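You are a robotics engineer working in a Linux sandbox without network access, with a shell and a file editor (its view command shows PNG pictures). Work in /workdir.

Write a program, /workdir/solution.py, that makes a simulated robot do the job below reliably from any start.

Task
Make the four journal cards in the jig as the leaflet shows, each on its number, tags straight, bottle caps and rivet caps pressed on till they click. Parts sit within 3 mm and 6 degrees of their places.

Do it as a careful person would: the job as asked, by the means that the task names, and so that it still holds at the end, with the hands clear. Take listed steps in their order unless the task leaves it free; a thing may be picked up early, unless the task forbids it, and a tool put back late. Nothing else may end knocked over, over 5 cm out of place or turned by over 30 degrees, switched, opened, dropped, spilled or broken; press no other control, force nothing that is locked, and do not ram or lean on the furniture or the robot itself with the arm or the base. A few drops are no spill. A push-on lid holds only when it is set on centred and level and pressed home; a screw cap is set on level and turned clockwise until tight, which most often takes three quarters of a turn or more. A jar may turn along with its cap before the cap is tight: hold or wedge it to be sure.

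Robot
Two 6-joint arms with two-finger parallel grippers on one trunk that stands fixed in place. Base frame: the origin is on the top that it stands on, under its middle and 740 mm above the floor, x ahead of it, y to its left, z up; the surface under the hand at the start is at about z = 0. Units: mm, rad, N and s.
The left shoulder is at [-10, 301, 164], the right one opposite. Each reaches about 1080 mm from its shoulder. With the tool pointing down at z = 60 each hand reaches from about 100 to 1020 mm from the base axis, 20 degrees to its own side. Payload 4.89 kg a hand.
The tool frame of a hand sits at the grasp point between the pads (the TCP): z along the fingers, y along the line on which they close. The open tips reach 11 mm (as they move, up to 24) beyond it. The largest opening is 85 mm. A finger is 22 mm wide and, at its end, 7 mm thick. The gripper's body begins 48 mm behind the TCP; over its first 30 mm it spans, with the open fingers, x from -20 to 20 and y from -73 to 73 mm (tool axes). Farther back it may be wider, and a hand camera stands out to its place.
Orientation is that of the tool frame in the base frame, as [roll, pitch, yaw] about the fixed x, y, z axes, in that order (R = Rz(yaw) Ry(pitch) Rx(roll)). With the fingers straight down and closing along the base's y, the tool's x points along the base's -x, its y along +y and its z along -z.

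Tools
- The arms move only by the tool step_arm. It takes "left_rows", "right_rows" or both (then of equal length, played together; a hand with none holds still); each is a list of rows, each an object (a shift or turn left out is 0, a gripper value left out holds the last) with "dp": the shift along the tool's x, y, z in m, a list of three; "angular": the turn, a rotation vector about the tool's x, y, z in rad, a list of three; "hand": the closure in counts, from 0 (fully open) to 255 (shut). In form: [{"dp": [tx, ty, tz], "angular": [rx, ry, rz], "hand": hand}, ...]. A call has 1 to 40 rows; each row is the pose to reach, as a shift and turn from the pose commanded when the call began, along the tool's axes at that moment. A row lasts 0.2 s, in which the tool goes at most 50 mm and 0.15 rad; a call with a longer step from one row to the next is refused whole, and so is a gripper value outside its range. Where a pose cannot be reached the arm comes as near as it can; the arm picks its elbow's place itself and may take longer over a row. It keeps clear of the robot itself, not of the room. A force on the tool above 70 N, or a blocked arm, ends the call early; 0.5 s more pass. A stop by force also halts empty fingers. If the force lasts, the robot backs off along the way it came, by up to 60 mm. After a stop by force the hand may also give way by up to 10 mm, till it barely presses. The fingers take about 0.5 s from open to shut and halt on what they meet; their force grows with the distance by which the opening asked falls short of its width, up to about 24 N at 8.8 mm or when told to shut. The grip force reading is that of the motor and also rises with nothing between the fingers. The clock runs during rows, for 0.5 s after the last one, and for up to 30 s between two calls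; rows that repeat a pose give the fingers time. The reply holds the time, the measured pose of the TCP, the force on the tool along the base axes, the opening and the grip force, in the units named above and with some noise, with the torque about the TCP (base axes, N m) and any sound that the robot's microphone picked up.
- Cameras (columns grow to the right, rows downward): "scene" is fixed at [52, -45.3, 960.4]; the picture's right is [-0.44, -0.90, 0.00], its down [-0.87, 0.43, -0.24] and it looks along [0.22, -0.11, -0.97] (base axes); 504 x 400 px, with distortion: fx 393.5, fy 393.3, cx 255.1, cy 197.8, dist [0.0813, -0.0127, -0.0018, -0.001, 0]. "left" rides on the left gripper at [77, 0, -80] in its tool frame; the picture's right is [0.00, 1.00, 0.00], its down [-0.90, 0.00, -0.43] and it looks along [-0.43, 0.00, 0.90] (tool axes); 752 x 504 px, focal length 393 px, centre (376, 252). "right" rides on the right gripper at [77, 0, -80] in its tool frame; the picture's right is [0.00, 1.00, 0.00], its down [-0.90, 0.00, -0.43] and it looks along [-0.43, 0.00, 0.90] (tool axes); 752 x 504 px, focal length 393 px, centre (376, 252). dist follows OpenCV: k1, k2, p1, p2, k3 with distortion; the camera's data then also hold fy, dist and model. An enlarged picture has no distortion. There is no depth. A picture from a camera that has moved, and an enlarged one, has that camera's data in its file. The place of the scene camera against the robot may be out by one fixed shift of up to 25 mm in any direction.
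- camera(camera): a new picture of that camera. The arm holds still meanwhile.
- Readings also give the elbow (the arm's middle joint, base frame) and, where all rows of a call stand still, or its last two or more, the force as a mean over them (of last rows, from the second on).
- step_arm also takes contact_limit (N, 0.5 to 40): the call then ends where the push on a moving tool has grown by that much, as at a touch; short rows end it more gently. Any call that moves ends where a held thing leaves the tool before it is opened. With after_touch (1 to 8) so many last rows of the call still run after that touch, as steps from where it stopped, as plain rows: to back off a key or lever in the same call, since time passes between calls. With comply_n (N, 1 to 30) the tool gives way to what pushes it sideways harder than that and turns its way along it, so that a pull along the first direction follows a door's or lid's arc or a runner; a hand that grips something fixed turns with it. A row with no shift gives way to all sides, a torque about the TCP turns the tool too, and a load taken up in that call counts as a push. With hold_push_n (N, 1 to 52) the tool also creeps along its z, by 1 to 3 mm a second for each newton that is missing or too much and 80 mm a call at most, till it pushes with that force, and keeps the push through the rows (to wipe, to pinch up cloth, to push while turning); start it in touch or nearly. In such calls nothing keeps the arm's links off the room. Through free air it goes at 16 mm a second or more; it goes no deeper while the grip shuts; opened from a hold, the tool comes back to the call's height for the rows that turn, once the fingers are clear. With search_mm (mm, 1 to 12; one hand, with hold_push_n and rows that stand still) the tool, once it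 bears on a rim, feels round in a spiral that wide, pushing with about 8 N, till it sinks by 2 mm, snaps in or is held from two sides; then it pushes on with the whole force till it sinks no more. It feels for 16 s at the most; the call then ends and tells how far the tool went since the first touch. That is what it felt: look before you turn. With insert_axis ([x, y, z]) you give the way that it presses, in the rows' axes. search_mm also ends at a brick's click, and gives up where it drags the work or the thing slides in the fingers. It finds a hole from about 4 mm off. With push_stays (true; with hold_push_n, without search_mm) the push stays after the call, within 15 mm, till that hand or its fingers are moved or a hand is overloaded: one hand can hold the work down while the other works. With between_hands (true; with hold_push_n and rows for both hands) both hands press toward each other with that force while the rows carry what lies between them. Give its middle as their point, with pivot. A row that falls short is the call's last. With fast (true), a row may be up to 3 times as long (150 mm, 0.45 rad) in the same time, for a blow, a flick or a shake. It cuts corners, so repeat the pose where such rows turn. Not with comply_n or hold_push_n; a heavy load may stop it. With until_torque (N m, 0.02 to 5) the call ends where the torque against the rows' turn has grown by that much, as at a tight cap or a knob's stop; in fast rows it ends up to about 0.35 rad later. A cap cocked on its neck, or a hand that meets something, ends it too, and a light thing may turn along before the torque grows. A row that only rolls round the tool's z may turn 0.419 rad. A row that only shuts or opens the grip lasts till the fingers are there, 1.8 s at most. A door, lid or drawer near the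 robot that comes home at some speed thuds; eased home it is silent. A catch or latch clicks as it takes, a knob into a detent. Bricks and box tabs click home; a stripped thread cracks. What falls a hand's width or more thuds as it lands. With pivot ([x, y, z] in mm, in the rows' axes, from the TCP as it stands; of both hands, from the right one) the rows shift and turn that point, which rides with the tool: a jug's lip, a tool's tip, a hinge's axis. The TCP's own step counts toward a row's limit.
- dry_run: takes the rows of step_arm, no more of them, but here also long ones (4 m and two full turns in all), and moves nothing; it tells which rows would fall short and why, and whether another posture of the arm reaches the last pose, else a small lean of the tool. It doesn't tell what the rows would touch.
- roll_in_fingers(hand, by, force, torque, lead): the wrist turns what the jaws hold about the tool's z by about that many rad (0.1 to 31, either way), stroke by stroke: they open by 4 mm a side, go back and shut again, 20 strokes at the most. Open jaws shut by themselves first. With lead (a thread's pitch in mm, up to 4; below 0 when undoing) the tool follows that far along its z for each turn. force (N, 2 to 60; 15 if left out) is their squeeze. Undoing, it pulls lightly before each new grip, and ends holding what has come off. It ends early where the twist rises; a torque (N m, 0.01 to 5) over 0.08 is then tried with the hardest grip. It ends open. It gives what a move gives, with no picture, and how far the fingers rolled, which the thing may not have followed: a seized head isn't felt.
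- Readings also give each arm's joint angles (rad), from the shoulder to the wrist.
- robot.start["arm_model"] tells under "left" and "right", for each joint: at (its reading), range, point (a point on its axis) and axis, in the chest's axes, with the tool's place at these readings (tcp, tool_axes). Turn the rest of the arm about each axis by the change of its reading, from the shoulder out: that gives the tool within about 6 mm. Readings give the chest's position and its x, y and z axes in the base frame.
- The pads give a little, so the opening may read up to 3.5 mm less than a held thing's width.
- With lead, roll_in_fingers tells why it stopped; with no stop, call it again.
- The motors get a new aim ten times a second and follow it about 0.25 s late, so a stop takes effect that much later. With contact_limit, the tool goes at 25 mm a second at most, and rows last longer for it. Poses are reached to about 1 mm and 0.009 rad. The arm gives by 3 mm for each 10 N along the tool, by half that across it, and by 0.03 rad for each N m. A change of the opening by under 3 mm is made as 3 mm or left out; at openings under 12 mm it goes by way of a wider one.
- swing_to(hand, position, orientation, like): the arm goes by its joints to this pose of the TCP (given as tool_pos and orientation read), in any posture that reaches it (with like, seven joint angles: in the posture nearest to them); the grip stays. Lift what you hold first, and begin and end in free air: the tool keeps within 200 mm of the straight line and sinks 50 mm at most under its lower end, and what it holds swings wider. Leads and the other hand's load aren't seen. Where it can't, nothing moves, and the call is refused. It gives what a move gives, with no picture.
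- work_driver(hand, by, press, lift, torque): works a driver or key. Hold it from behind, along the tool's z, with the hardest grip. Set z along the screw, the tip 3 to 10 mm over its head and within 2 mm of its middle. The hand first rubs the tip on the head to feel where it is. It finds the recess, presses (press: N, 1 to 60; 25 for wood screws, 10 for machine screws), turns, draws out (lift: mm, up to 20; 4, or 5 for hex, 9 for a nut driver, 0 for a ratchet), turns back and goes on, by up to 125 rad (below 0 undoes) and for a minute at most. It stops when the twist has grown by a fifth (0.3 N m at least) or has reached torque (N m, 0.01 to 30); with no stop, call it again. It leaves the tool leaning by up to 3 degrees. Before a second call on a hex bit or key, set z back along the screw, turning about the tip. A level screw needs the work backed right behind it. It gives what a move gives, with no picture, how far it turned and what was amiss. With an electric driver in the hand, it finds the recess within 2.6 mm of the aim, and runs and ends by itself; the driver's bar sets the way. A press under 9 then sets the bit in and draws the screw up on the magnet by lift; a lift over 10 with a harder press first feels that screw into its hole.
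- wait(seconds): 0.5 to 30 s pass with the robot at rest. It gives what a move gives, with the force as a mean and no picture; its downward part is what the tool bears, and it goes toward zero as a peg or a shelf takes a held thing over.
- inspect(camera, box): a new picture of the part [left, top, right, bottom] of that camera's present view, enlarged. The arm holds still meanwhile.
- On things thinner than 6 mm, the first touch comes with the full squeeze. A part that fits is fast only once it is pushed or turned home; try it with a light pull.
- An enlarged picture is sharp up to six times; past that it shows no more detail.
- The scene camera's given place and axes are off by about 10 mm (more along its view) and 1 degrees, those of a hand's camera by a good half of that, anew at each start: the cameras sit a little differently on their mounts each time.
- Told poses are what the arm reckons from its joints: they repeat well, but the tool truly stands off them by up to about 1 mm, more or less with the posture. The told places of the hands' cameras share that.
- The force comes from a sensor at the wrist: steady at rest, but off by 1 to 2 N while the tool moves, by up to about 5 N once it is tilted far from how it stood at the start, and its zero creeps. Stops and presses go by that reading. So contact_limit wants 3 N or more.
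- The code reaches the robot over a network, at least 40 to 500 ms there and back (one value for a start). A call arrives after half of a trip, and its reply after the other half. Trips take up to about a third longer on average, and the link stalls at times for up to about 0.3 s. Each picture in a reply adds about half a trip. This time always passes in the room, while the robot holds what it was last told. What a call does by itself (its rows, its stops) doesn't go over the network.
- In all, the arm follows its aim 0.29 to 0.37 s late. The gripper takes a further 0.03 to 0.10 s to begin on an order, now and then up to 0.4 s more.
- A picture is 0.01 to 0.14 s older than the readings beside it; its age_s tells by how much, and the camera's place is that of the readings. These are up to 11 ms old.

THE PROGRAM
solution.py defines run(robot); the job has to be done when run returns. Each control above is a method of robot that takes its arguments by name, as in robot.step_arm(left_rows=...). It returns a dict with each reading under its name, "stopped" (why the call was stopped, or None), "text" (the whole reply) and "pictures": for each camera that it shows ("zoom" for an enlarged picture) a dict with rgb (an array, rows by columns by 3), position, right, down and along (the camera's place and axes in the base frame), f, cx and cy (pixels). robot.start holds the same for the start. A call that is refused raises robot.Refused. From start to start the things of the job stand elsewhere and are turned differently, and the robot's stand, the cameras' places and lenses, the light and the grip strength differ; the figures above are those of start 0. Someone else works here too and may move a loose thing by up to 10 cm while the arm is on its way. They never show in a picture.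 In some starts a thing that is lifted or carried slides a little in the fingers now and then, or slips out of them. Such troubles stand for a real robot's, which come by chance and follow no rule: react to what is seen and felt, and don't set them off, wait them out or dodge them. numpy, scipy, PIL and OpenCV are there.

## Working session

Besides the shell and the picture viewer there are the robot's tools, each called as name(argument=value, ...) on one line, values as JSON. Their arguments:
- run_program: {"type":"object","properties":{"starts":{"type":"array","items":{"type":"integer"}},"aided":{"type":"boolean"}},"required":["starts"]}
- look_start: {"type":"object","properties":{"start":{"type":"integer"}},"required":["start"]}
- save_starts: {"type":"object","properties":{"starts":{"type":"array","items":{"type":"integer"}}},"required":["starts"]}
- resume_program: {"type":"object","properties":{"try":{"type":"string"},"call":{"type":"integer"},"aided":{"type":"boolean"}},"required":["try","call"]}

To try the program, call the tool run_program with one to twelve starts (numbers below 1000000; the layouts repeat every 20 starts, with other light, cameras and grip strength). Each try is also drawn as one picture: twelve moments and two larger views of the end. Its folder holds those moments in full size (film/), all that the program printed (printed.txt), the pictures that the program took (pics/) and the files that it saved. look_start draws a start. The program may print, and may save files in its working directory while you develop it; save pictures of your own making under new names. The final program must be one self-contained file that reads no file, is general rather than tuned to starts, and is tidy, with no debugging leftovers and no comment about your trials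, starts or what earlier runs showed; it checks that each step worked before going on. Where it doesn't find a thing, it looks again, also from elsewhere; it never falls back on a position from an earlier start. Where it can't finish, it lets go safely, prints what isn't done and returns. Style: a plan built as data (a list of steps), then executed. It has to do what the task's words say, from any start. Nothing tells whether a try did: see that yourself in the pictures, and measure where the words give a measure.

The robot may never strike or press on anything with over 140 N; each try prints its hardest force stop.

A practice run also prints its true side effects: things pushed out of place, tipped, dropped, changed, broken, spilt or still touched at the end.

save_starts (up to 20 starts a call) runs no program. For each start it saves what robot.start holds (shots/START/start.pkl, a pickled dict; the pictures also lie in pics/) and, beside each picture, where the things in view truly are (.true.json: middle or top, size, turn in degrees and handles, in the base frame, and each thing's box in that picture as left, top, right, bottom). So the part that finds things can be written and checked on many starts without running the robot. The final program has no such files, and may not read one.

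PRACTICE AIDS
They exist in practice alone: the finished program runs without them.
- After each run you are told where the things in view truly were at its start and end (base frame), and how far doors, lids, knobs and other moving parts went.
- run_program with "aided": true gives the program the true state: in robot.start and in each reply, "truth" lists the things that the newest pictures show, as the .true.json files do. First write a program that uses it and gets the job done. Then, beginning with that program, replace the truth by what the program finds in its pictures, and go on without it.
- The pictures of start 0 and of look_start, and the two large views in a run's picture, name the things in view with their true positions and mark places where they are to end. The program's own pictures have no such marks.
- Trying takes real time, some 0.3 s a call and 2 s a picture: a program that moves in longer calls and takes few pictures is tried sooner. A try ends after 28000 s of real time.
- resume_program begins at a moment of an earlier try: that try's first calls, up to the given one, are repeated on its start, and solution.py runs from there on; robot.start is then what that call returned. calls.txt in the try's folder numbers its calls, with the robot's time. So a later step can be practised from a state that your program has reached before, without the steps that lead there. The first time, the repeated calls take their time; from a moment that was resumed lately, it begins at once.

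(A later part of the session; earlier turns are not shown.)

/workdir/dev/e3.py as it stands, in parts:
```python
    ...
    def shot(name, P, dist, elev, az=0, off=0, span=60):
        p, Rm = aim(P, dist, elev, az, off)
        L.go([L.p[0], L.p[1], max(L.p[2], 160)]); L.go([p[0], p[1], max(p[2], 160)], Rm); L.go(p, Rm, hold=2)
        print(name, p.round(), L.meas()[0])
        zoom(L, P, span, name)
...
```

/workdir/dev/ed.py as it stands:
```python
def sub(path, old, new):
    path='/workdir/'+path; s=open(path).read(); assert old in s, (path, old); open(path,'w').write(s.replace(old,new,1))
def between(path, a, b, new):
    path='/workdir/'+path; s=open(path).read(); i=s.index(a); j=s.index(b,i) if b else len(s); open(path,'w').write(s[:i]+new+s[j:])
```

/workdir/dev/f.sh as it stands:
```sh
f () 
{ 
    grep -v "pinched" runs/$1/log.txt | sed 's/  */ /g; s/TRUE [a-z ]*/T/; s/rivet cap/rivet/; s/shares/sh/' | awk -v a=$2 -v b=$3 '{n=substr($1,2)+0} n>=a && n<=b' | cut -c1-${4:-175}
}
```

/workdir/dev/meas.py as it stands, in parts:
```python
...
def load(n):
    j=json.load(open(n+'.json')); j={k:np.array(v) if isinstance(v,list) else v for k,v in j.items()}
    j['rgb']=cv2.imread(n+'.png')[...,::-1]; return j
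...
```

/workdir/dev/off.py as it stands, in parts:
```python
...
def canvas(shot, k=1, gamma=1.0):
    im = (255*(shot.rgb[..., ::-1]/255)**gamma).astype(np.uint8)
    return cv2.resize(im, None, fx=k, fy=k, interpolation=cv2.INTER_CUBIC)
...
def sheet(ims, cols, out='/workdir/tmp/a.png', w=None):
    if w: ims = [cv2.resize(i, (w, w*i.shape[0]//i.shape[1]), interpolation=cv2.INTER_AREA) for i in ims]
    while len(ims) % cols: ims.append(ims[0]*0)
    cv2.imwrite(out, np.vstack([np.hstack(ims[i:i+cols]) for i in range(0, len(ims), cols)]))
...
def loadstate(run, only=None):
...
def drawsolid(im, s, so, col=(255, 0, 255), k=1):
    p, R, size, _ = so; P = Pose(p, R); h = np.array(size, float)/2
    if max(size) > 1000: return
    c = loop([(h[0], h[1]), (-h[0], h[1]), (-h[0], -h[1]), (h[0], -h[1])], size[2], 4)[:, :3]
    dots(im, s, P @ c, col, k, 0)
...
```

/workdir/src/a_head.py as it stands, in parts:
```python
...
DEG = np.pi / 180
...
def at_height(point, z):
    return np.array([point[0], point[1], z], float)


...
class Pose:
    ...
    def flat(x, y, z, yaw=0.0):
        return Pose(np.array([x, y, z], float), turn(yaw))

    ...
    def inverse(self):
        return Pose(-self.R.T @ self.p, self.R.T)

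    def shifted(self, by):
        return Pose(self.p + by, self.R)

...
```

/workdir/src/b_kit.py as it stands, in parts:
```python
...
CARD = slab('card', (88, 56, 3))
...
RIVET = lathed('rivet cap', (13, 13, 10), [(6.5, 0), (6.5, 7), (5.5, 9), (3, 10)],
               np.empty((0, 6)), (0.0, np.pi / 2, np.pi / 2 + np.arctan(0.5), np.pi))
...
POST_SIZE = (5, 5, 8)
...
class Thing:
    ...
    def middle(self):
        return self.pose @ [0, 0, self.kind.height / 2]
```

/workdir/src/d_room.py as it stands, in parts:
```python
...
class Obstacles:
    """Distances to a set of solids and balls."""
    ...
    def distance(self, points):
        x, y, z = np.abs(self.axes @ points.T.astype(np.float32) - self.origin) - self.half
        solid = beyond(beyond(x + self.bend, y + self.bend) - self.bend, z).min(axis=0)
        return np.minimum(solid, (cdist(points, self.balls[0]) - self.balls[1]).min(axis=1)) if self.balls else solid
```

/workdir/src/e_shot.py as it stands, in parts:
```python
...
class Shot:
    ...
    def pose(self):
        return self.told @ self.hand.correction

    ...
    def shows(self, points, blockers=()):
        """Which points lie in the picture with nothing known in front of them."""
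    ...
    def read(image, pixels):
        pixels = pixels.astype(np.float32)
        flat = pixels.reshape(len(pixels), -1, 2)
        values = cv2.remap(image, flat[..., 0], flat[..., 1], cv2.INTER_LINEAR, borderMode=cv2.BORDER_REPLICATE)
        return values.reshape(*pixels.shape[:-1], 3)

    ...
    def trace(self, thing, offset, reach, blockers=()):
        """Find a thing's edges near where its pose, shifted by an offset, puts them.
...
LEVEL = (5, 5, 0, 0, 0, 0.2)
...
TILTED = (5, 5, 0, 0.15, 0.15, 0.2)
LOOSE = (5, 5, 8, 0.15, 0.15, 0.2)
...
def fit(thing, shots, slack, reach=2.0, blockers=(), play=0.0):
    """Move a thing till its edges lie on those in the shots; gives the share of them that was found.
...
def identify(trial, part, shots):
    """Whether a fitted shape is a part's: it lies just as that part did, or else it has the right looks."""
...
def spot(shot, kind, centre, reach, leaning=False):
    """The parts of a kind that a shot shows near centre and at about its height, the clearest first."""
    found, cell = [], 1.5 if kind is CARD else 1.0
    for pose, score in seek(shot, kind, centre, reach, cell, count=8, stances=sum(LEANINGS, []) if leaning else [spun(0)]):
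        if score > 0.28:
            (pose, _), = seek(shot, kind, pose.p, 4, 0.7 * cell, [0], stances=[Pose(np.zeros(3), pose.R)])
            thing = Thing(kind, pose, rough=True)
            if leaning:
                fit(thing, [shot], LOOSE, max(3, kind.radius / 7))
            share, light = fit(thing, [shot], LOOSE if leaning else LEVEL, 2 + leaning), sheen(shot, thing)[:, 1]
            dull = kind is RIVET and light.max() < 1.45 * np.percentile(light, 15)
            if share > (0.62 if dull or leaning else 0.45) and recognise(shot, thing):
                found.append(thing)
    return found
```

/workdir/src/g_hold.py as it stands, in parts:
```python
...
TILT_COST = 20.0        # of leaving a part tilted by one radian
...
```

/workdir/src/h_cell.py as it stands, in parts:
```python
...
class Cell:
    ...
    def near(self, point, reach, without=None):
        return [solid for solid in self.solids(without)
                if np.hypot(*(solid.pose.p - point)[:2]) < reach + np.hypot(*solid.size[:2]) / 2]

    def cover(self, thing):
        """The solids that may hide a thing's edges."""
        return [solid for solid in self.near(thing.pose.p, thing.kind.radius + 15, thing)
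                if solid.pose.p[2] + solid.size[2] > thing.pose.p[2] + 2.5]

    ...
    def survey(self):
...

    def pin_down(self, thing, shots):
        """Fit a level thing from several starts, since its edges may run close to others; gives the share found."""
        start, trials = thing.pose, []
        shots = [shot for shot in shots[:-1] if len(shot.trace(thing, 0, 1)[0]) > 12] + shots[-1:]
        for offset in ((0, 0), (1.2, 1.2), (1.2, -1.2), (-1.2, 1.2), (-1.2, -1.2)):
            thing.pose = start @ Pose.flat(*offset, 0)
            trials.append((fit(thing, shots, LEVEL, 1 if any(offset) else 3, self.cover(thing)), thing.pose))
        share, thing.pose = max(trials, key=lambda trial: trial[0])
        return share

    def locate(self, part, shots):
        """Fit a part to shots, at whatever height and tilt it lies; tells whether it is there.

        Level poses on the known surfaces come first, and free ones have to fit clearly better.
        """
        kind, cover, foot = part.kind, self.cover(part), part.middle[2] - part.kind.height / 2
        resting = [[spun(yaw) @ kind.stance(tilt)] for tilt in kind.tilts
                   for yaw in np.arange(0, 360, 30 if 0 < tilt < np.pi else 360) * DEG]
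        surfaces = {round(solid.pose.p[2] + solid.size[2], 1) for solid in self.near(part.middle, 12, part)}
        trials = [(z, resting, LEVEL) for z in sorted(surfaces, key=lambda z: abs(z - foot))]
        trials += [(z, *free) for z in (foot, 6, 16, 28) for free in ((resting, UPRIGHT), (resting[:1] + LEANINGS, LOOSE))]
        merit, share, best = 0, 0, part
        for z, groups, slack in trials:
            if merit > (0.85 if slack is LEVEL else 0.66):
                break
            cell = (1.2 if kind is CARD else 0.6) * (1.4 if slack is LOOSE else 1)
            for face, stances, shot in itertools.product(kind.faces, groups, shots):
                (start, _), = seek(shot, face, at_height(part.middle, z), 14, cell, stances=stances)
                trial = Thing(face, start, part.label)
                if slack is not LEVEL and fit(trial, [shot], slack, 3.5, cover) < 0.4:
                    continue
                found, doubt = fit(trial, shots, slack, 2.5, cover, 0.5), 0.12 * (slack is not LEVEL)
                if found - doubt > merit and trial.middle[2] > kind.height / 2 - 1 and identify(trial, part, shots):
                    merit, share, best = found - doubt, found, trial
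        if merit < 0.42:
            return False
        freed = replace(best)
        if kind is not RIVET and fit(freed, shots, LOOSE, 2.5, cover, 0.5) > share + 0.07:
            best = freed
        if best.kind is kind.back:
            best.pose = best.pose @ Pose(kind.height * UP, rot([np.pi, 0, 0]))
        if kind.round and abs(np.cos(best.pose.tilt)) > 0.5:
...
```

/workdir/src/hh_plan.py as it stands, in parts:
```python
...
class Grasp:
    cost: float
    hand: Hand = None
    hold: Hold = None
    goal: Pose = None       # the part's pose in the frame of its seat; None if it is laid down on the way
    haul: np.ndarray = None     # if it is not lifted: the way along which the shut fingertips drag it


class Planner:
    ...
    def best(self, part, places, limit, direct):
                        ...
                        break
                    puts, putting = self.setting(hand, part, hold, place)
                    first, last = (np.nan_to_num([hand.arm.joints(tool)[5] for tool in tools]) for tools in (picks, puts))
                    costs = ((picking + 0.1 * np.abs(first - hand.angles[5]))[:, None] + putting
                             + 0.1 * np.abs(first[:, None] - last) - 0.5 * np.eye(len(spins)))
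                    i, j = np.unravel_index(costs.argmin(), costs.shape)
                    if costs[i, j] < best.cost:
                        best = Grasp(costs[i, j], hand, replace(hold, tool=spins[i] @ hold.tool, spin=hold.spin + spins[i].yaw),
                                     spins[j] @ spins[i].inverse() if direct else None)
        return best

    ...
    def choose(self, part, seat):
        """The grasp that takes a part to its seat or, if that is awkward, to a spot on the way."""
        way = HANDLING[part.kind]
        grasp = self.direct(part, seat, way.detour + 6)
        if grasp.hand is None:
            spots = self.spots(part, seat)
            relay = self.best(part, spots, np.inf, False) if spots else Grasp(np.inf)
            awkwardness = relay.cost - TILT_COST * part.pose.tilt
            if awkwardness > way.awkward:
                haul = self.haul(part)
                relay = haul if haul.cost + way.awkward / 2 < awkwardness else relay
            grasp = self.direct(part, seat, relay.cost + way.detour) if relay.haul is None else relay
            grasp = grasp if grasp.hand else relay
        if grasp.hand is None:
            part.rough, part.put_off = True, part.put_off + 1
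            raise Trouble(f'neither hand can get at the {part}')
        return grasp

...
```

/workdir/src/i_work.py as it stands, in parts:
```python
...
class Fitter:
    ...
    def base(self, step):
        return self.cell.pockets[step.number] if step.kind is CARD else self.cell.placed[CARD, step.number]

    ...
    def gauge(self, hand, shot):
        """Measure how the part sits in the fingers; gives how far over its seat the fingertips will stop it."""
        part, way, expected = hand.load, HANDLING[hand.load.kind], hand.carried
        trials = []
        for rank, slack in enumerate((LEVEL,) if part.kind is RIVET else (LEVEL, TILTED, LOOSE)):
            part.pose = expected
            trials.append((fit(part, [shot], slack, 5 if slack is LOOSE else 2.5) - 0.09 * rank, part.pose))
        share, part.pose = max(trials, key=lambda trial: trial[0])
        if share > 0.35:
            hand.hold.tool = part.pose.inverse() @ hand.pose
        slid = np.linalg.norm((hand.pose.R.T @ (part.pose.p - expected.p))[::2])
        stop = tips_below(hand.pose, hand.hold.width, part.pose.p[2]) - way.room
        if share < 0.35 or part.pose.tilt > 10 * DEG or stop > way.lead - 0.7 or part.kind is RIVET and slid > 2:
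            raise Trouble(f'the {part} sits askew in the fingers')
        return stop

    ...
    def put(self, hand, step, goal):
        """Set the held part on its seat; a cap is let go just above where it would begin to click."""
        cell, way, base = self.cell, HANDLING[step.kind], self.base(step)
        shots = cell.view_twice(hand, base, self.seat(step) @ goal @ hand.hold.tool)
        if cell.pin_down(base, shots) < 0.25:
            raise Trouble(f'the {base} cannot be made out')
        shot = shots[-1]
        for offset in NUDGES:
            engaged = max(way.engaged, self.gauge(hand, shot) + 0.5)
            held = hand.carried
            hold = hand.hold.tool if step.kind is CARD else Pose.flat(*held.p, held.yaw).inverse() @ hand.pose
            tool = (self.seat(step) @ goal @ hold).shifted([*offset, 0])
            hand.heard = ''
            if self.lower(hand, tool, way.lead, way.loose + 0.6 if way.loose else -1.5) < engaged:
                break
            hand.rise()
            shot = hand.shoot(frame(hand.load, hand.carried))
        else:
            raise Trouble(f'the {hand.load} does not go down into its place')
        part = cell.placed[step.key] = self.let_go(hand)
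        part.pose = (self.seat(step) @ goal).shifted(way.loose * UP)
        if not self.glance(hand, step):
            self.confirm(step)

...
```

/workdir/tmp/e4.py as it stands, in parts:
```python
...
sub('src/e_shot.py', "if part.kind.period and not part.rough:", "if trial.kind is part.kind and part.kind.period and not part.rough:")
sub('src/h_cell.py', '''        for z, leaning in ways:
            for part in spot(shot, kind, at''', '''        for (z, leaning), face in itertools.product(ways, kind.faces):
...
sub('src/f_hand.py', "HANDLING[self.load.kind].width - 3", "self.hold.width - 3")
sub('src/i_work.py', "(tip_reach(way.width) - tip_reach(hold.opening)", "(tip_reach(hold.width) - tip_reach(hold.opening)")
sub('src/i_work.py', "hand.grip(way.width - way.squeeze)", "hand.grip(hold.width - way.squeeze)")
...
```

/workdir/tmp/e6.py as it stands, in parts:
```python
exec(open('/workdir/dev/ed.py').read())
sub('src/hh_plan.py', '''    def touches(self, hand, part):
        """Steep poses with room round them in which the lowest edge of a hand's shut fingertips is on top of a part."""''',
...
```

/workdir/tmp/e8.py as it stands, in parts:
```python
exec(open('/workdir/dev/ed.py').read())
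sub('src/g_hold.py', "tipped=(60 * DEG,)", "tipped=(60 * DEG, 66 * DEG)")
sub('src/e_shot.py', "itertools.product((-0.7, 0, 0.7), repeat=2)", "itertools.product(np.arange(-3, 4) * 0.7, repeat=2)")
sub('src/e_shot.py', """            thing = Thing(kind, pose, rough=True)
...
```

```bash
cd /workdir && cat > tmp/e9.py <<'EOF'
exec(open('/workdir/dev/ed.py').read())
sub('src/i_work.py', '''        trials = []
        for rank, slack in enumerate((LEVEL,) if part.kind is RIVET else (LEVEL, TILTED, LOOSE)):
            part.pose = expected
            trials.append((fit(part, [shot], slack, 5 if slack is LOOSE else 2.5) - 0.09 * rank, part.pose))
''', '''        starts, trials = [(0, LEVEL, 0), (0, TILTED, 0.09), (0, LOOSE, 0.18)], []
        if part.kind is RIVET:
            starts = [(shift, LEVEL, abs(shift) / 200) for shift in (0, 3, -3, 6, -6)]
        for shift, slack, doubt in starts:
            part.pose = expected.shifted(at_height(shift * hand.pose.R[:, 0], 0))
            trials.append((fit(part, [shot], slack, 5 if slack is LOOSE else 2.5) - doubt, part.pose))
''')
sub('src/i_work.py', '''        if cell.pin_down(base, shots) < 0.25:
''', '''        if not cell.pin_down(base, shots) and base.kind is CARD:
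''')
between('src/h_cell.py', '    def pin_down', '    def locate', '''    def pin_down(self, thing, shots):
        """Fit a level thing from several starts, since its edges may run close to others; tells whether it shows."""
        shots, trials = [shot for shot in shots if len(shot.trace(thing, 0, 1)[0]) > 12], [(0.25, thing.pose)]
        for offset in ((0, 0), (1.2, 1.2), (1.2, -1.2), (-1.2, 1.2), (-1.2, -1.2)) if shots else ():
            thing.pose = trials[0][1] @ Pose.flat(*offset, 0)
            trials.append((fit(thing, shots, LEVEL, 1 if any(offset) else 3, self.cover(thing)), thing.pose))
        share, thing.pose = max(trials, key=lambda trial: trial[0])
        return share > trials[0][0]

''')
sub('src/h_cell.py', '''        trials = [(z, resting, LEVEL) for z in sorted(surfaces, key=lambda z: abs(z - foot))]
''', '''        surfaces |= set() if part.rough else {round(foot, 1)}
        fixed = Obstacles([solid for solid in self.near(part.middle, 40, part) if solid.size[2] > CARD.height
                           and solid.size is not POST_SIZE])
        trials = [(z, resting, LEVEL) for z in sorted(surfaces, key=lambda z: abs(z - foot))]
''')
sub('src/h_cell.py', '''                if found - doubt > merit and trial.middle[2] > kind.height / 2 - 1 and identify(trial, part, shots):
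''', '''                doubt += 0.1 * (kind is RIVET and not part.rough and abs(trial.pose.tilt - part.pose.tilt) > 1)
                buried = fixed.distance(trial.middle[None])[0] < kind.height / 2 - 2.5 or trial.middle[2] < kind.height / 2 - 1
                if found - doubt > merit and not buried and identify(trial, part, shots):
''')
sub('src/hh_plan.py', '''    haul: np.ndarray = None ''', '''    picking: float = np.inf     # the share of the cost that comes of getting at the part
    haul: np.ndarray = None ''')
sub('src/hh_plan.py', "if direct else None)\n", "if direct else None, picking[i])\n")
sub('src/hh_plan.py', "awkwardness = relay.cost - TILT_COST", "awkwardness = relay.picking - TILT_COST")
sub('src/e_shot.py', "if share > (0.62 if dull or leaning else 0.45) and recognise", "if share > (0.62 if dull or leaning else 0.45) and thing.pose.tilt < 44 * DEG and recognise")
EOF
python tmp/e9.py; . dev/f.sh; f 035_start19 522 740 170 | grep -v "gauge\| base " | uniq | head -60;  f 035_start10 816 850 170 | uniq | head
```

```text
[522 833s] == rivet on card 5 
[526 840s] locate True rivet [ 511.2 -417.51 10. ] yaw -90.1 tilt 180.0 was [ 510.97 -417.54 4. ] sh [0.9, 0.9, 0.74] 52 shots [139, 140] T[478.0, -476.0, 14.0] yaw -137.
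[526 840s] choose left cost 45.8 lean 30 cam down yaw 180 depth -10.0 at 0 open 21 grounded RELAY 180>90 [ 511.2 -417.51 10. ] cpu 6.0
[530 853s] locate True rivet [ 510.74 -418.1 10. ] yaw -90.1 tilt 180.0 was [ 511.2 -417.51 10. ] sh [0.94, 0.94, 0.77] 52 shots [141, 142] T[478.0, -476.0, 14.0] yaw -13
[533 860s] feel 4 True settled [ 0. 0.38 -0.1 ] 2 end [-0.1 0.19 4.16] z 26.7 F [-3. 0.4 1.4]
[536 865s] landing [170.87 -20.8 7.41] yaw -170.0 tilt 90.0
[537 872s] STOP stopped in row 8 (left hand): the held thing left the tool; the commanded pose is now the measured one
[537 872s] !! TROUBLE Dropped the rivet is not in the fingers | gap 4.0 at [ 360.1 -327.6 93.7]
[544 885s] locate True rivet [ 398.56 -308.73 -0. ] yaw -0.1 tilt 0.0 was [ 398.64 -308.64 0. ] sh [0.92, 0.92, 0.61] 52 shots [144, 145] T[478.0, -476.0, 14.0] yaw -137.
[544 885s] search found rivet [ 398.56 -308.73 -0. ] yaw -0.1 tilt 0.0 T[478.0, -476.0, 14.0] yaw -137.0 tilt 0 shot 145
[544 885s] choose left cost -0.3 lean 0 cam down yaw 80 depth -0.0 at 0 open 21 grounded direct [ 398.56 -308.73 -0. ] cpu 0.5
[548 892s] locate True rivet [ 398.47 -308.54 -0. ] yaw -0.1 tilt 0.0 was [ 398.56 -308.73 -0. ] sh [0.95, 0.95, 0.74] 52 shots [146, 147] T[478.0, -476.0, 14.0] yaw -137
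[554 902s] feel 4 True settled [-0.07 0.94 -0.39] 5 end [-0.37 1.14 13.21] z 33.5 F [-0.8 -0.5 1.1]
[554 902s] !! TROUBLE Trouble the fingers met something on their way to the rivet | gap 20.9 at [ 398.1 -307.4 33.5]
[555 904s] choose left cost -0.1 lean 0 cam up yaw -100 depth -0.0 at 0 open 21 grounded direct [ 398.47 -308.54 -0. ] cpu 0.6
[559 912s] locate True rivet [ 398.45 -308.75 -0. ] yaw -0.1 tilt 0.0 was [ 398.47 -308.54 -0. ] sh [0.94, 0.94, 0.67] 52 shots [148, 149] T[478.0, -476.0, 14.0] yaw -137
[565 921s] feel 4 True settled [ 0.25 -0.65 0.11] 5 end [-0.05 -0.25 13.41] z 33.7 F [-1.7 0.3 1.3]
[565 921s] !! TROUBLE Trouble the fingers met something on their way to the rivet | gap 20.9 at [ 398.4 -309. 33.7]
[566 923s] choose left cost 0.2 lean 0 cam down yaw -120 depth -0.0 at 2 open 21 grounded direct [ 398.45 -308.75 -0. ] cpu 0.8
[570 927s] locate True rivet [ 398.45 -308.98 -0. ] yaw -0.1 tilt 0.0 was [ 398.45 -308.75 -0. ] sh [0.94, 0.94, 0.7] 52 shots [150, 151] T[478.0, -476.0, 14.0] yaw -137.
[576 937s] feel 4 True settled [-0.16 -0.48 0.21] 5 end [ 0.04 -0.38 13.11] z 33.4 F [-1.7 0.1 0.4]
[576 937s] !! TROUBLE Trouble the fingers met something on their way to the rivet | gap 20.9 at [ 400.5 -305.9 33.4]
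[577 939s] choose left cost 0.4 lean 0 cam up yaw -80 depth -0.0 at -0 open 21 grounded direct [ 398.45 -308.98 -0. ] cpu 0.9
[582 944s] locate True rivet [ 398.48 -308.9 -0. ] yaw -0.1 tilt 0.0 was [ 398.45 -308.98 -0. ] sh [0.94, 0.94, 0.73] 52 shots [152, 153] T[478.0, -476.0, 14.0] yaw -137.
[588 954s] feel 4 True settled [-0.23 -0.77 0.11] 5 end [-0.23 -0.57 13.11] z 33.4 F [-1.1 -0.2 -0.2]
[588 954s] !! TROUBLE Trouble the fingers met something on their way to the rivet | gap 20.9 at [ 397.9 -307.5 33.4]
[589 956s] choose left cost 0.6 lean 0 cam up yaw 60 depth -0.0 at 2 open 21 grounded direct [ 398.48 -308.9 -0. ] cpu 0.8
[593 966s] locate True rivet [ 398.82 -308.41 -0. ] yaw -0.1 tilt 0.0 was [ 398.48 -308.9 -0. ] sh [0.93, 0.93, 0.71] 52 shots [154, 155] T[478.0, -476.0, 14.0] yaw -137.
[595 971s] feel 4 True settled [-0.12 -0.26 -0.09] 1 end [-0.42 -0.06 13.21] z 33.5 F [-0.5 0. 1.1]
[595 971s] !! TROUBLE Trouble the fingers met something on their way to the rivet | gap 20.9 at [ 400.4 -305. 33.5]
[596 973s] choose left cost 0.4 lean 0 cam down yaw 100 depth -0.0 at -0 open 21 grounded direct [ 398.82 -308.41 -0. ] cpu 0.9
[600 978s] locate True rivet [ 398.46 -308.67 0. ] yaw -0.1 tilt 0.0 was [ 398.82 -308.41 -0. ] sh [0.93, 0.93, 0.84] 52 shots [156, 157] T[478.0, -476.0, 14.0] yaw -137.
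[602 983s] feel 4 True settled [-0.12 -0.4 0.01] 1 end [-0.32 -0.2 13.31] z 33.6 F [-1.3 0.4 1.1]
[602 983s] !! TROUBLE Trouble the fingers met something on their way to the rivet | gap 20.9 at [ 397.8 -306.9 33.6]
[603 985s] choose left cost 0.8 lean 0 cam down yaw 120 depth -0.0 at -2 open 21 grounded direct [ 398.46 -308.67 0. ] cpu 0.8
[607 990s] locate True rivet [ 398.39 -308.7 -0. ] yaw -0.1 tilt 0.0 was [ 398.46 -308.67 0. ] sh [0.93, 0.93, 0.67] 52 shots [158, 159] T[478.0, -476.0, 14.0] yaw -137.0
[613 999s] feel 4 True settled [ 0.3 0.73 -0.29] 5 end [ 0.2 0.83 13.31] z 33.6 F [-1.3 0.5 1.4]
[613 999s] !! TROUBLE Trouble the fingers met something on their way to the rivet | gap 20.9 at [ 396.6 -304.4 33.6]
[614 1001s] choose left cost 1.2 lean 0 cam down yaw 80 depth -0.0 at 0 open 21 grounded direct [ 398.39 -308.7 -0. ] cpu 0.8
[618 1006s] locate True rivet [ 398.72 -308.38 0. ] yaw -0.1 tilt 0.0 was [ 398.39 -308.7 -0. ] sh [0.94, 0.94, 0.69] 52 shots [160, 161] T[478.0, -476.0, 14.0] yaw -137.
[624 1016s] feel 4 True settled [ 0.78 -0.22 1.01] 5 end [ 0.78 -0.42 13.31] z 33.6 F [-0.7 0. 0.7]
[624 1016s] !! TROUBLE Trouble the fingers met something on their way to the rivet | gap 20.9 at [ 399.5 -308.8 33.6]
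[625 1018s] choose left cost 1.8 lean 0 cam down yaw 60 depth -0.0 at 2 open 21 grounded direct [ 398.72 -308.38 0. ] cpu 1.4
[629 1022s] locate True rivet [ 398.47 -308.5 -0. ] yaw -0.1 tilt 0.0 was [ 398.72 -308.38 0. ] sh [0.93, 0.93, 0.77] 52 shots [162, 163] T[478.0, -476.0, 14.0] yaw -137.
[635 1032s] feel 4 True settled [ 0.73 -0.07 -0.19] 5 end [-0.07 -0.47 13.21] z 33.5 F [-1.5 0.5 1.1]
[635 1032s] !! TROUBLE Trouble the fingers met something on their way to the rivet | gap 20.9 at [ 400.4 -305.5 33.5]
[636 1034s] choose left cost 1.9 lean 0 cam down yaw 100 depth -0.0 at -0 open 21 grounded direct [ 398.47 -308.5 -0. ] cpu 1.4
[640 1039s] locate True rivet [ 398.36 -308.52 0. ] yaw -0.1 tilt 0.0 was [ 398.47 -308.5 -0. ] sh [0.94, 0.94, 0.84] 52 shots [164, 165] T[478.0, -476.0, 14.0] yaw -137.
[642 1044s] feel 4 True settled [ 0.18 -0.25 0.51] 1 end [ 0.38 -0.45 13.31] z 33.6 F [-0.8 0.4 0.8]
[642 1044s] !! TROUBLE Trouble the fingers met something on their way to the rivet | gap 20.9 at [ 398.4 -307. 33.6]
[643 1046s] choose left cost 1.4 lean 0 cam up yaw -100 depth -0.0 at 0 open 21 grounded direct [ 398.36 -308.52 0. ] cpu 0.8
[647 1054s] locate True rivet [ 398.42 -308.65 -0. ] yaw -0.1 tilt 0.0 was [ 398.36 -308.52 0. ] sh [0.94, 0.94, 0.69] 52 shots [166, 167] T[478.0, -476.0, 14.0] yaw -137
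[653 1064s] feel 4 True settled [-1.22 -0.05 -0.29] 5 end [-0.82 -0.45 13.31] z 33.6 F [-1.2 0. 0.8]
[653 1064s] !! TROUBLE Trouble the fingers met something on their way to the rivet | gap 20.9 at [ 397.6 -309.1 33.6]
[654 1066s] choose left cost 1.7 lean 0 cam down yaw -120 depth -0.0 at 2 open 21 grounded direct [ 398.42 -308.65 -0. ] cpu 1.3
[658 1070s] locate True rivet [ 398.54 -308.7 -0. ] yaw -0.1 tilt 0.0 was [ 398.42 -308.65 -0. ] sh [0.92, 0.92, 0.76] 52 shots [168, 169] T[478.0, -476.0, 14.0] yaw -137
[662 1078s] feel 4 True settled [0.05 0.34 0.21] 3 end [ 0.15 0.44 13.41] z 33.7 F [-0.5 0.8 0.6]
[662 1078s] !! TROUBLE Trouble the fingers met something on their way to the rivet | gap 20.9 at [ 400.7 -304.8 33.7]
[663 1080s] choose left cost 1.9 lean 0 cam down yaw -80 depth -0.0 at -0 open 21 grounded direct [ 398.54 -308.7 -0. ] cpu 1.4
[667 1085s] locate True rivet [ 398.49 -308.73 -0. ] yaw -0.1 tilt 0.0 was [ 398.54 -308.7 -0. ] sh [0.94, 0.94, 0.81] 52 shots [170, 171] T[478.0, -476.0, 14.0] yaw -137
[816 2073s] == rivet on card 9 
[822 2094s] locate True rivet [ 636.99 -728.18 0. ] yaw 0.3 tilt 0.0 was [ 636.73 -727.5 4. ] sh [0.93, 0.93, 0.58] 52 shots [193, 194] T[366.0, -525.0, 31.0] yaw -50.0 t
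[822 2094s] choose right cost 4.7 lean 0 cam down yaw 150 depth -0.0 at 2 open 21 grounded direct [ 636.99 -728.18 0. ] cpu 1.6
[825 2101s] !! TROUBLE Trouble the right arm has no free way | gap 21.1 at [ 637.9 -729.5 192. ]
[825 2101s] choose right cost 5.6 lean 0 cam up yaw -50 depth -0.0 at 3 open 21 grounded direct [ 636.99 -728.18 0. ] cpu 1.8
[829 2114s] locate True rivet [ 636.7 -728.15 -0. ] yaw 0.3 tilt 0.0 was [ 636.99 -728.18 0. ] sh [0.88, 0.88, 0.72] 52 shots [196, 197] T[366.0, -525.0, 31.0] yaw -50.0 
[834 2126s] feel 4 True settled [ 0.31 -0.1 -0.39] 4 end [ 0.41 -0.1 4.11] z 24.4 F [-0.5 -0.3 1.1]
[842 2142s] base card 9 [ 289.99 -514.73 20. ] yaw -90.1 tilt 0.0 moved [ 0.26 -0.03 0. ] share 0.76 shots [198, 199]
[842 2142s] gauge d_tool [-0.39 -0.53 0. ] rot [ 0. -0.01 -0.42] sh [0.84] shot 199 carried [ 274.71 -525.18 57.18] yaw -19.5 tilt 0.6 T[366.0, -525.0, 31.0] yaw -50.0 ti
[844 2147s] feel 4.5 False settled [-0.1 0.03 -0.22] 1 end [-0.2 0.13 -0.72] z 52.3 F [-0.3 -0.1 0.3]
```

```bash
cd /workdir && . dev/f.sh; f 035_start19 668 745 170 | grep -v "gauge\| base \|locate" | uniq | tail -12; cat > tmp/q.py <<'EOF'
exec(open('/workdir/dev/off.py').read())
idx=[144,145,146,148]
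st, hands, shots = loadstate('035_start19', idx)
ims=[]
for i in idx:
    s=shots[i]; im=canvas(s)
    for so in st['solids'][st['ntall']:]: drawsolid(im,s,so)
    ims.append(im)
sheet(ims,4,w=480)
for so in st['solids'][st['ntall']:]:
    if so[2][0]>100: print(so[0], np.arctan2(so[1][1,0],so[1][0,0])/DEG, so[2])
EOF
python tmp/q.py
```

```text
[706 1158s] !! TROUBLE Trouble the fingers met something on their way to the rivet | gap 20.9 at [ 395.6 -304.7 33.2]
[707 1160s] choose right cost 3.0 lean 0 cam down yaw 80 depth -0.0 at 0 open 21 grounded direct [ 398.26 -309.84 0. ] cpu 1.5
[713 1170s] feel 4 True settled [ 0.03 -0.29 0.01] 1 end [ 0.43 -0.59 12.81] z 33.1 F [-0.2 0.5 -0.1]
[713 1170s] !! TROUBLE Trouble the fingers met something on their way to the rivet | gap 20.9 at [ 398.9 -310.5 33.1]
[714 1172s] choose right cost 3.7 lean 0 cam up yaw 100 depth -0.0 at -1 open 21 grounded direct [ 398.47 -309.91 -0. ] cpu 1.9
[724 1188s] feel 4 True settled [0.77 0.22 0.11] 5 end [ 0.47 -0.48 3.91] z 24.2 F [ 0.1 0.8 -0.1]
[733 1200s] feel 4.5 False settled [ 0.21 -0.31 -0.12] 1 end [ 0.41 -0.31 -0.32] z 52.6 F [-0.7 0.4 -0.4]
[736 1204s] seated True [-0.35 0.37 1.9 ] yaw 59.6 tilt 0.0 share 0.92 shot 186 T[367.0, -116.0, 31.0] yaw 138.0 tilt 0
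[739 1209s] heard snap
[739 1209s] feel 20 True settled [0.54 0.19 0.17] 1 end [ 0.44 0.39 13.07] z 60.1 F [0.1 0.8 2.5]
[740 1211s] == rivet on card 3 
[744 1219s] choose left cost 9.1 lean 24 cam down yaw 111 depth -0.0 at -2 open 21 grounded direct [ 478.46 -476.16 9. ] cpu 2.5
[ 550.    0. -200.] 0.0 [1900. 4000.  200.]
[ 335.52 -159.36    0.  ] -90.00944190030789 (236, 180, 12)
[341.27  91.87  -0.  ] -92.51975877852367 (208, 270, 9)
[ 357.29 -407.15   -0.  ] -90.73863558228574 (164, 272, 9)
```

View /workdir/tmp/a.png

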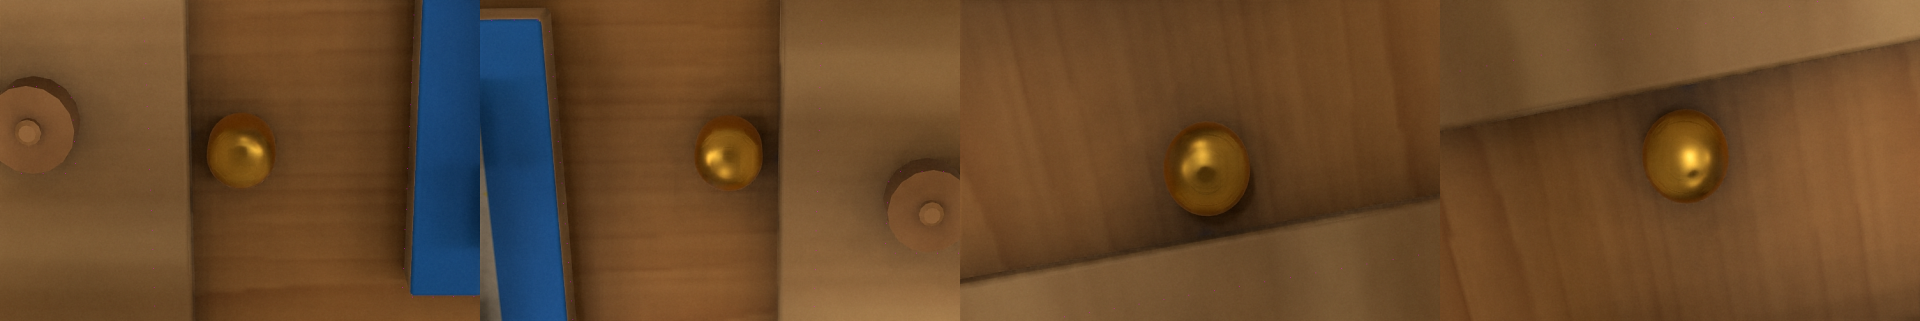

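```bash
cd /workdir && cat > tmp/q.py <<'EOF'
exec(open('/workdir/dev/off.py').read())
for run in sorted(glob.glob('/workdir/runs/03[3-5]_*')):
    st=pickle.load(open(run+'/survey.pkl','rb')); out=[]
    for size,kinds in (((164,272,9),('daisy','bottle cap')),((208,270,9),('card','tag'))):
        so=[s for s in st['solids'] if tuple(s[2])==size][0]; P=Pose(so[0],so[1])
        A=[np.array([P.inverse()@t[1] for t in st['things'] if t[0]==k]) for k in kinds]
        out.append(f"{A[0].mean(0)[:2].round(1)} {A[1].mean(0)[:2].round(1)} slope {np.polyfit(A[0][:,1],A[0][:,0],1)[0]/DEG if size[0]<200 else 0:.1f}")
    print(run.split('/')[-1], *out)
EOF
python tmp/q.py
```

```text
033_start0 [-61.1  -0.5] [ 4.9 -0.6] slope 0.2 [ -0. -50.] [ 0.6 86.2] slope 0.0
033_start1 [-62.4  -0.5] [ 3.5 -0.3] slope 0.1 [  2.9 -48.2] [ 0.  87.7] slope 0.0
033_start11 [-54.2  -1.6] [12.  -1.6] slope -0.1 [ -0.5 -50.3] [ 0.2 85.9] slope 0.0
033_start14 [-58.1   0.1] [8.1 0.2] slope -0.1 [ -0.2 -48.8] [-0.  87.3] slope 0.0
033_start17 [-61.4  -1.7] [ 4.6 -1.6] slope -0.1 [  6.  -46.5] [ 0.4 89.4] slope 0.0
033_start5 [-54.4  -1.4] [11.6 -1.4] slope 0.1 [  1.1 -48.4] [ 0.6 87.6] slope 0.0
033_start8 [-54.2  -1. ] [12. -1.] slope -0.0 [ -0.3 -49.3] [ 0.3 86.9] slope 0.0
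033_start9 [-57.6  -1.5] [ 8.6 -1.6] slope -0.1 [  1.7 -50.4] [ 1.8 85.8] slope 0.0
034_start10 [-54.4   1.4] [11.8  1.4] slope -0.0 [  0.4 -48.4] [ 0.  87.7] slope 0.0
034_start12 [-61.2  -2.1] [ 4.6 -1. ] slope -0.8 [  2.5 -66.4] [ 0.4 69.8] slope 0.0
034_start13 [-58.1  -1.9] [8.  0.1] slope -1.6 [  0.7 -48.2] [ 0.5 87.7] slope 0.0
034_start15 [-58.4   1.3] [7.5 1.3] slope 0.0 [  0.8 -64.5] [ 0.6 71.6] slope 0.0
034_start16 [-57.3   1. ] [ 8.7 -0.8] slope 1.7 [  0.6 -48.8] [ 0.6 87.2] slope 0.0
034_start18 [-61.4  -1.5] [ 4.6 -1.4] slope 0.0 [  0.5 -49. ] [ 0.4 87.2] slope 0.0
034_start19 [-61.6  -1.4] [ 4.3 -0. ] slope -1.1 [ -0.3 -48.6] [-0.3 87.5] slope 0.0
034_start2 [-61.   -1.6] [ 4.7 -1.5] slope 0.0 [  0.6 -66.1] [ 0.4 69.8] slope 0.0
034_start3 [-61.5  -2.1] [ 4.4 -2. ] slope 0.2 [  0.2 -48.5] [ 0.5 87.1] slope 0.0
034_start4 [-60.4  -1.9] [ 5.4 -1.4] slope -0.3 [  0.2 -48.8] [ 0.5 87.6] slope 0.0
034_start6 [-61.3   1.1] [4.5 1.3] slope 0.1 [  0.5 -48.1] [ 0.4 87.1] slope 0.0
034_start7 [-61.2  -1.9] [ 4.7 -1.8] slope -0.0 [ -0.  -48.9] [ 0.6 87.3] slope 0.0
035_start0 [-61.3   2.2] [4.7 2.2] slope 0.2 [ -0.3 -49.3] [ 0.1 86.7] slope 0.0
035_start1 [-62.3  -1.5] [ 3.6 -1. ] slope -0.2 [  0.7 -48.6] [ 0.4 87.3] slope 0.0
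035_start10 [-54.3   1.6] [12.   1.6] slope -0.0 [  0.8 -48.5] [ 0.6 87.7] slope 0.0
035_start11 [-54.2   1.7] [11.9  1.6] slope -0.0 [  0.3 -48.4] [ 0.4 87.8] slope 0.0
035_start14 [-54.1   1.4] [12.   1.3] slope 0.0 [  0.5 -48.7] [ 0.1 87.4] slope 0.0
035_start17 [-58.9  -1.5] [ 7.  -1.7] slope 0.1 [  1.1 -48.5] [ 0.6 87.6] slope 0.0
035_start18 [-61.6  -1.4] [ 4.7 -1.5] slope -0.0 [  0.3 -49. ] [ 0.4 87.2] slope 0.0
035_start19 [-61.4  -1.5] [ 4.7 -1.5] slope 0.0 [  0.5 -48.8] [ 0.6 87.7] slope 0.0
035_start5 [-54.3   1.3] [11.7  1.3] slope 0.0 [  0.8 -49.5] [ 0.7 86.5] slope 0.0
035_start6 [-61.6   1.3] [4.1 1.6] slope 0.1 [  0.4 -48.4] [ 0.2 87.3] slope 0.0
035_start8 [-61.6   1.5] [4.5 1.5] slope 0.0 [ -0.5 -48.8] [-0.2 87.2] slope 0.0
035_start9 [-54.2   2. ] [11.9  1.9] slope 0.1 [  1.4 -49.8] [ 1.2 86.3] slope 0.0
```

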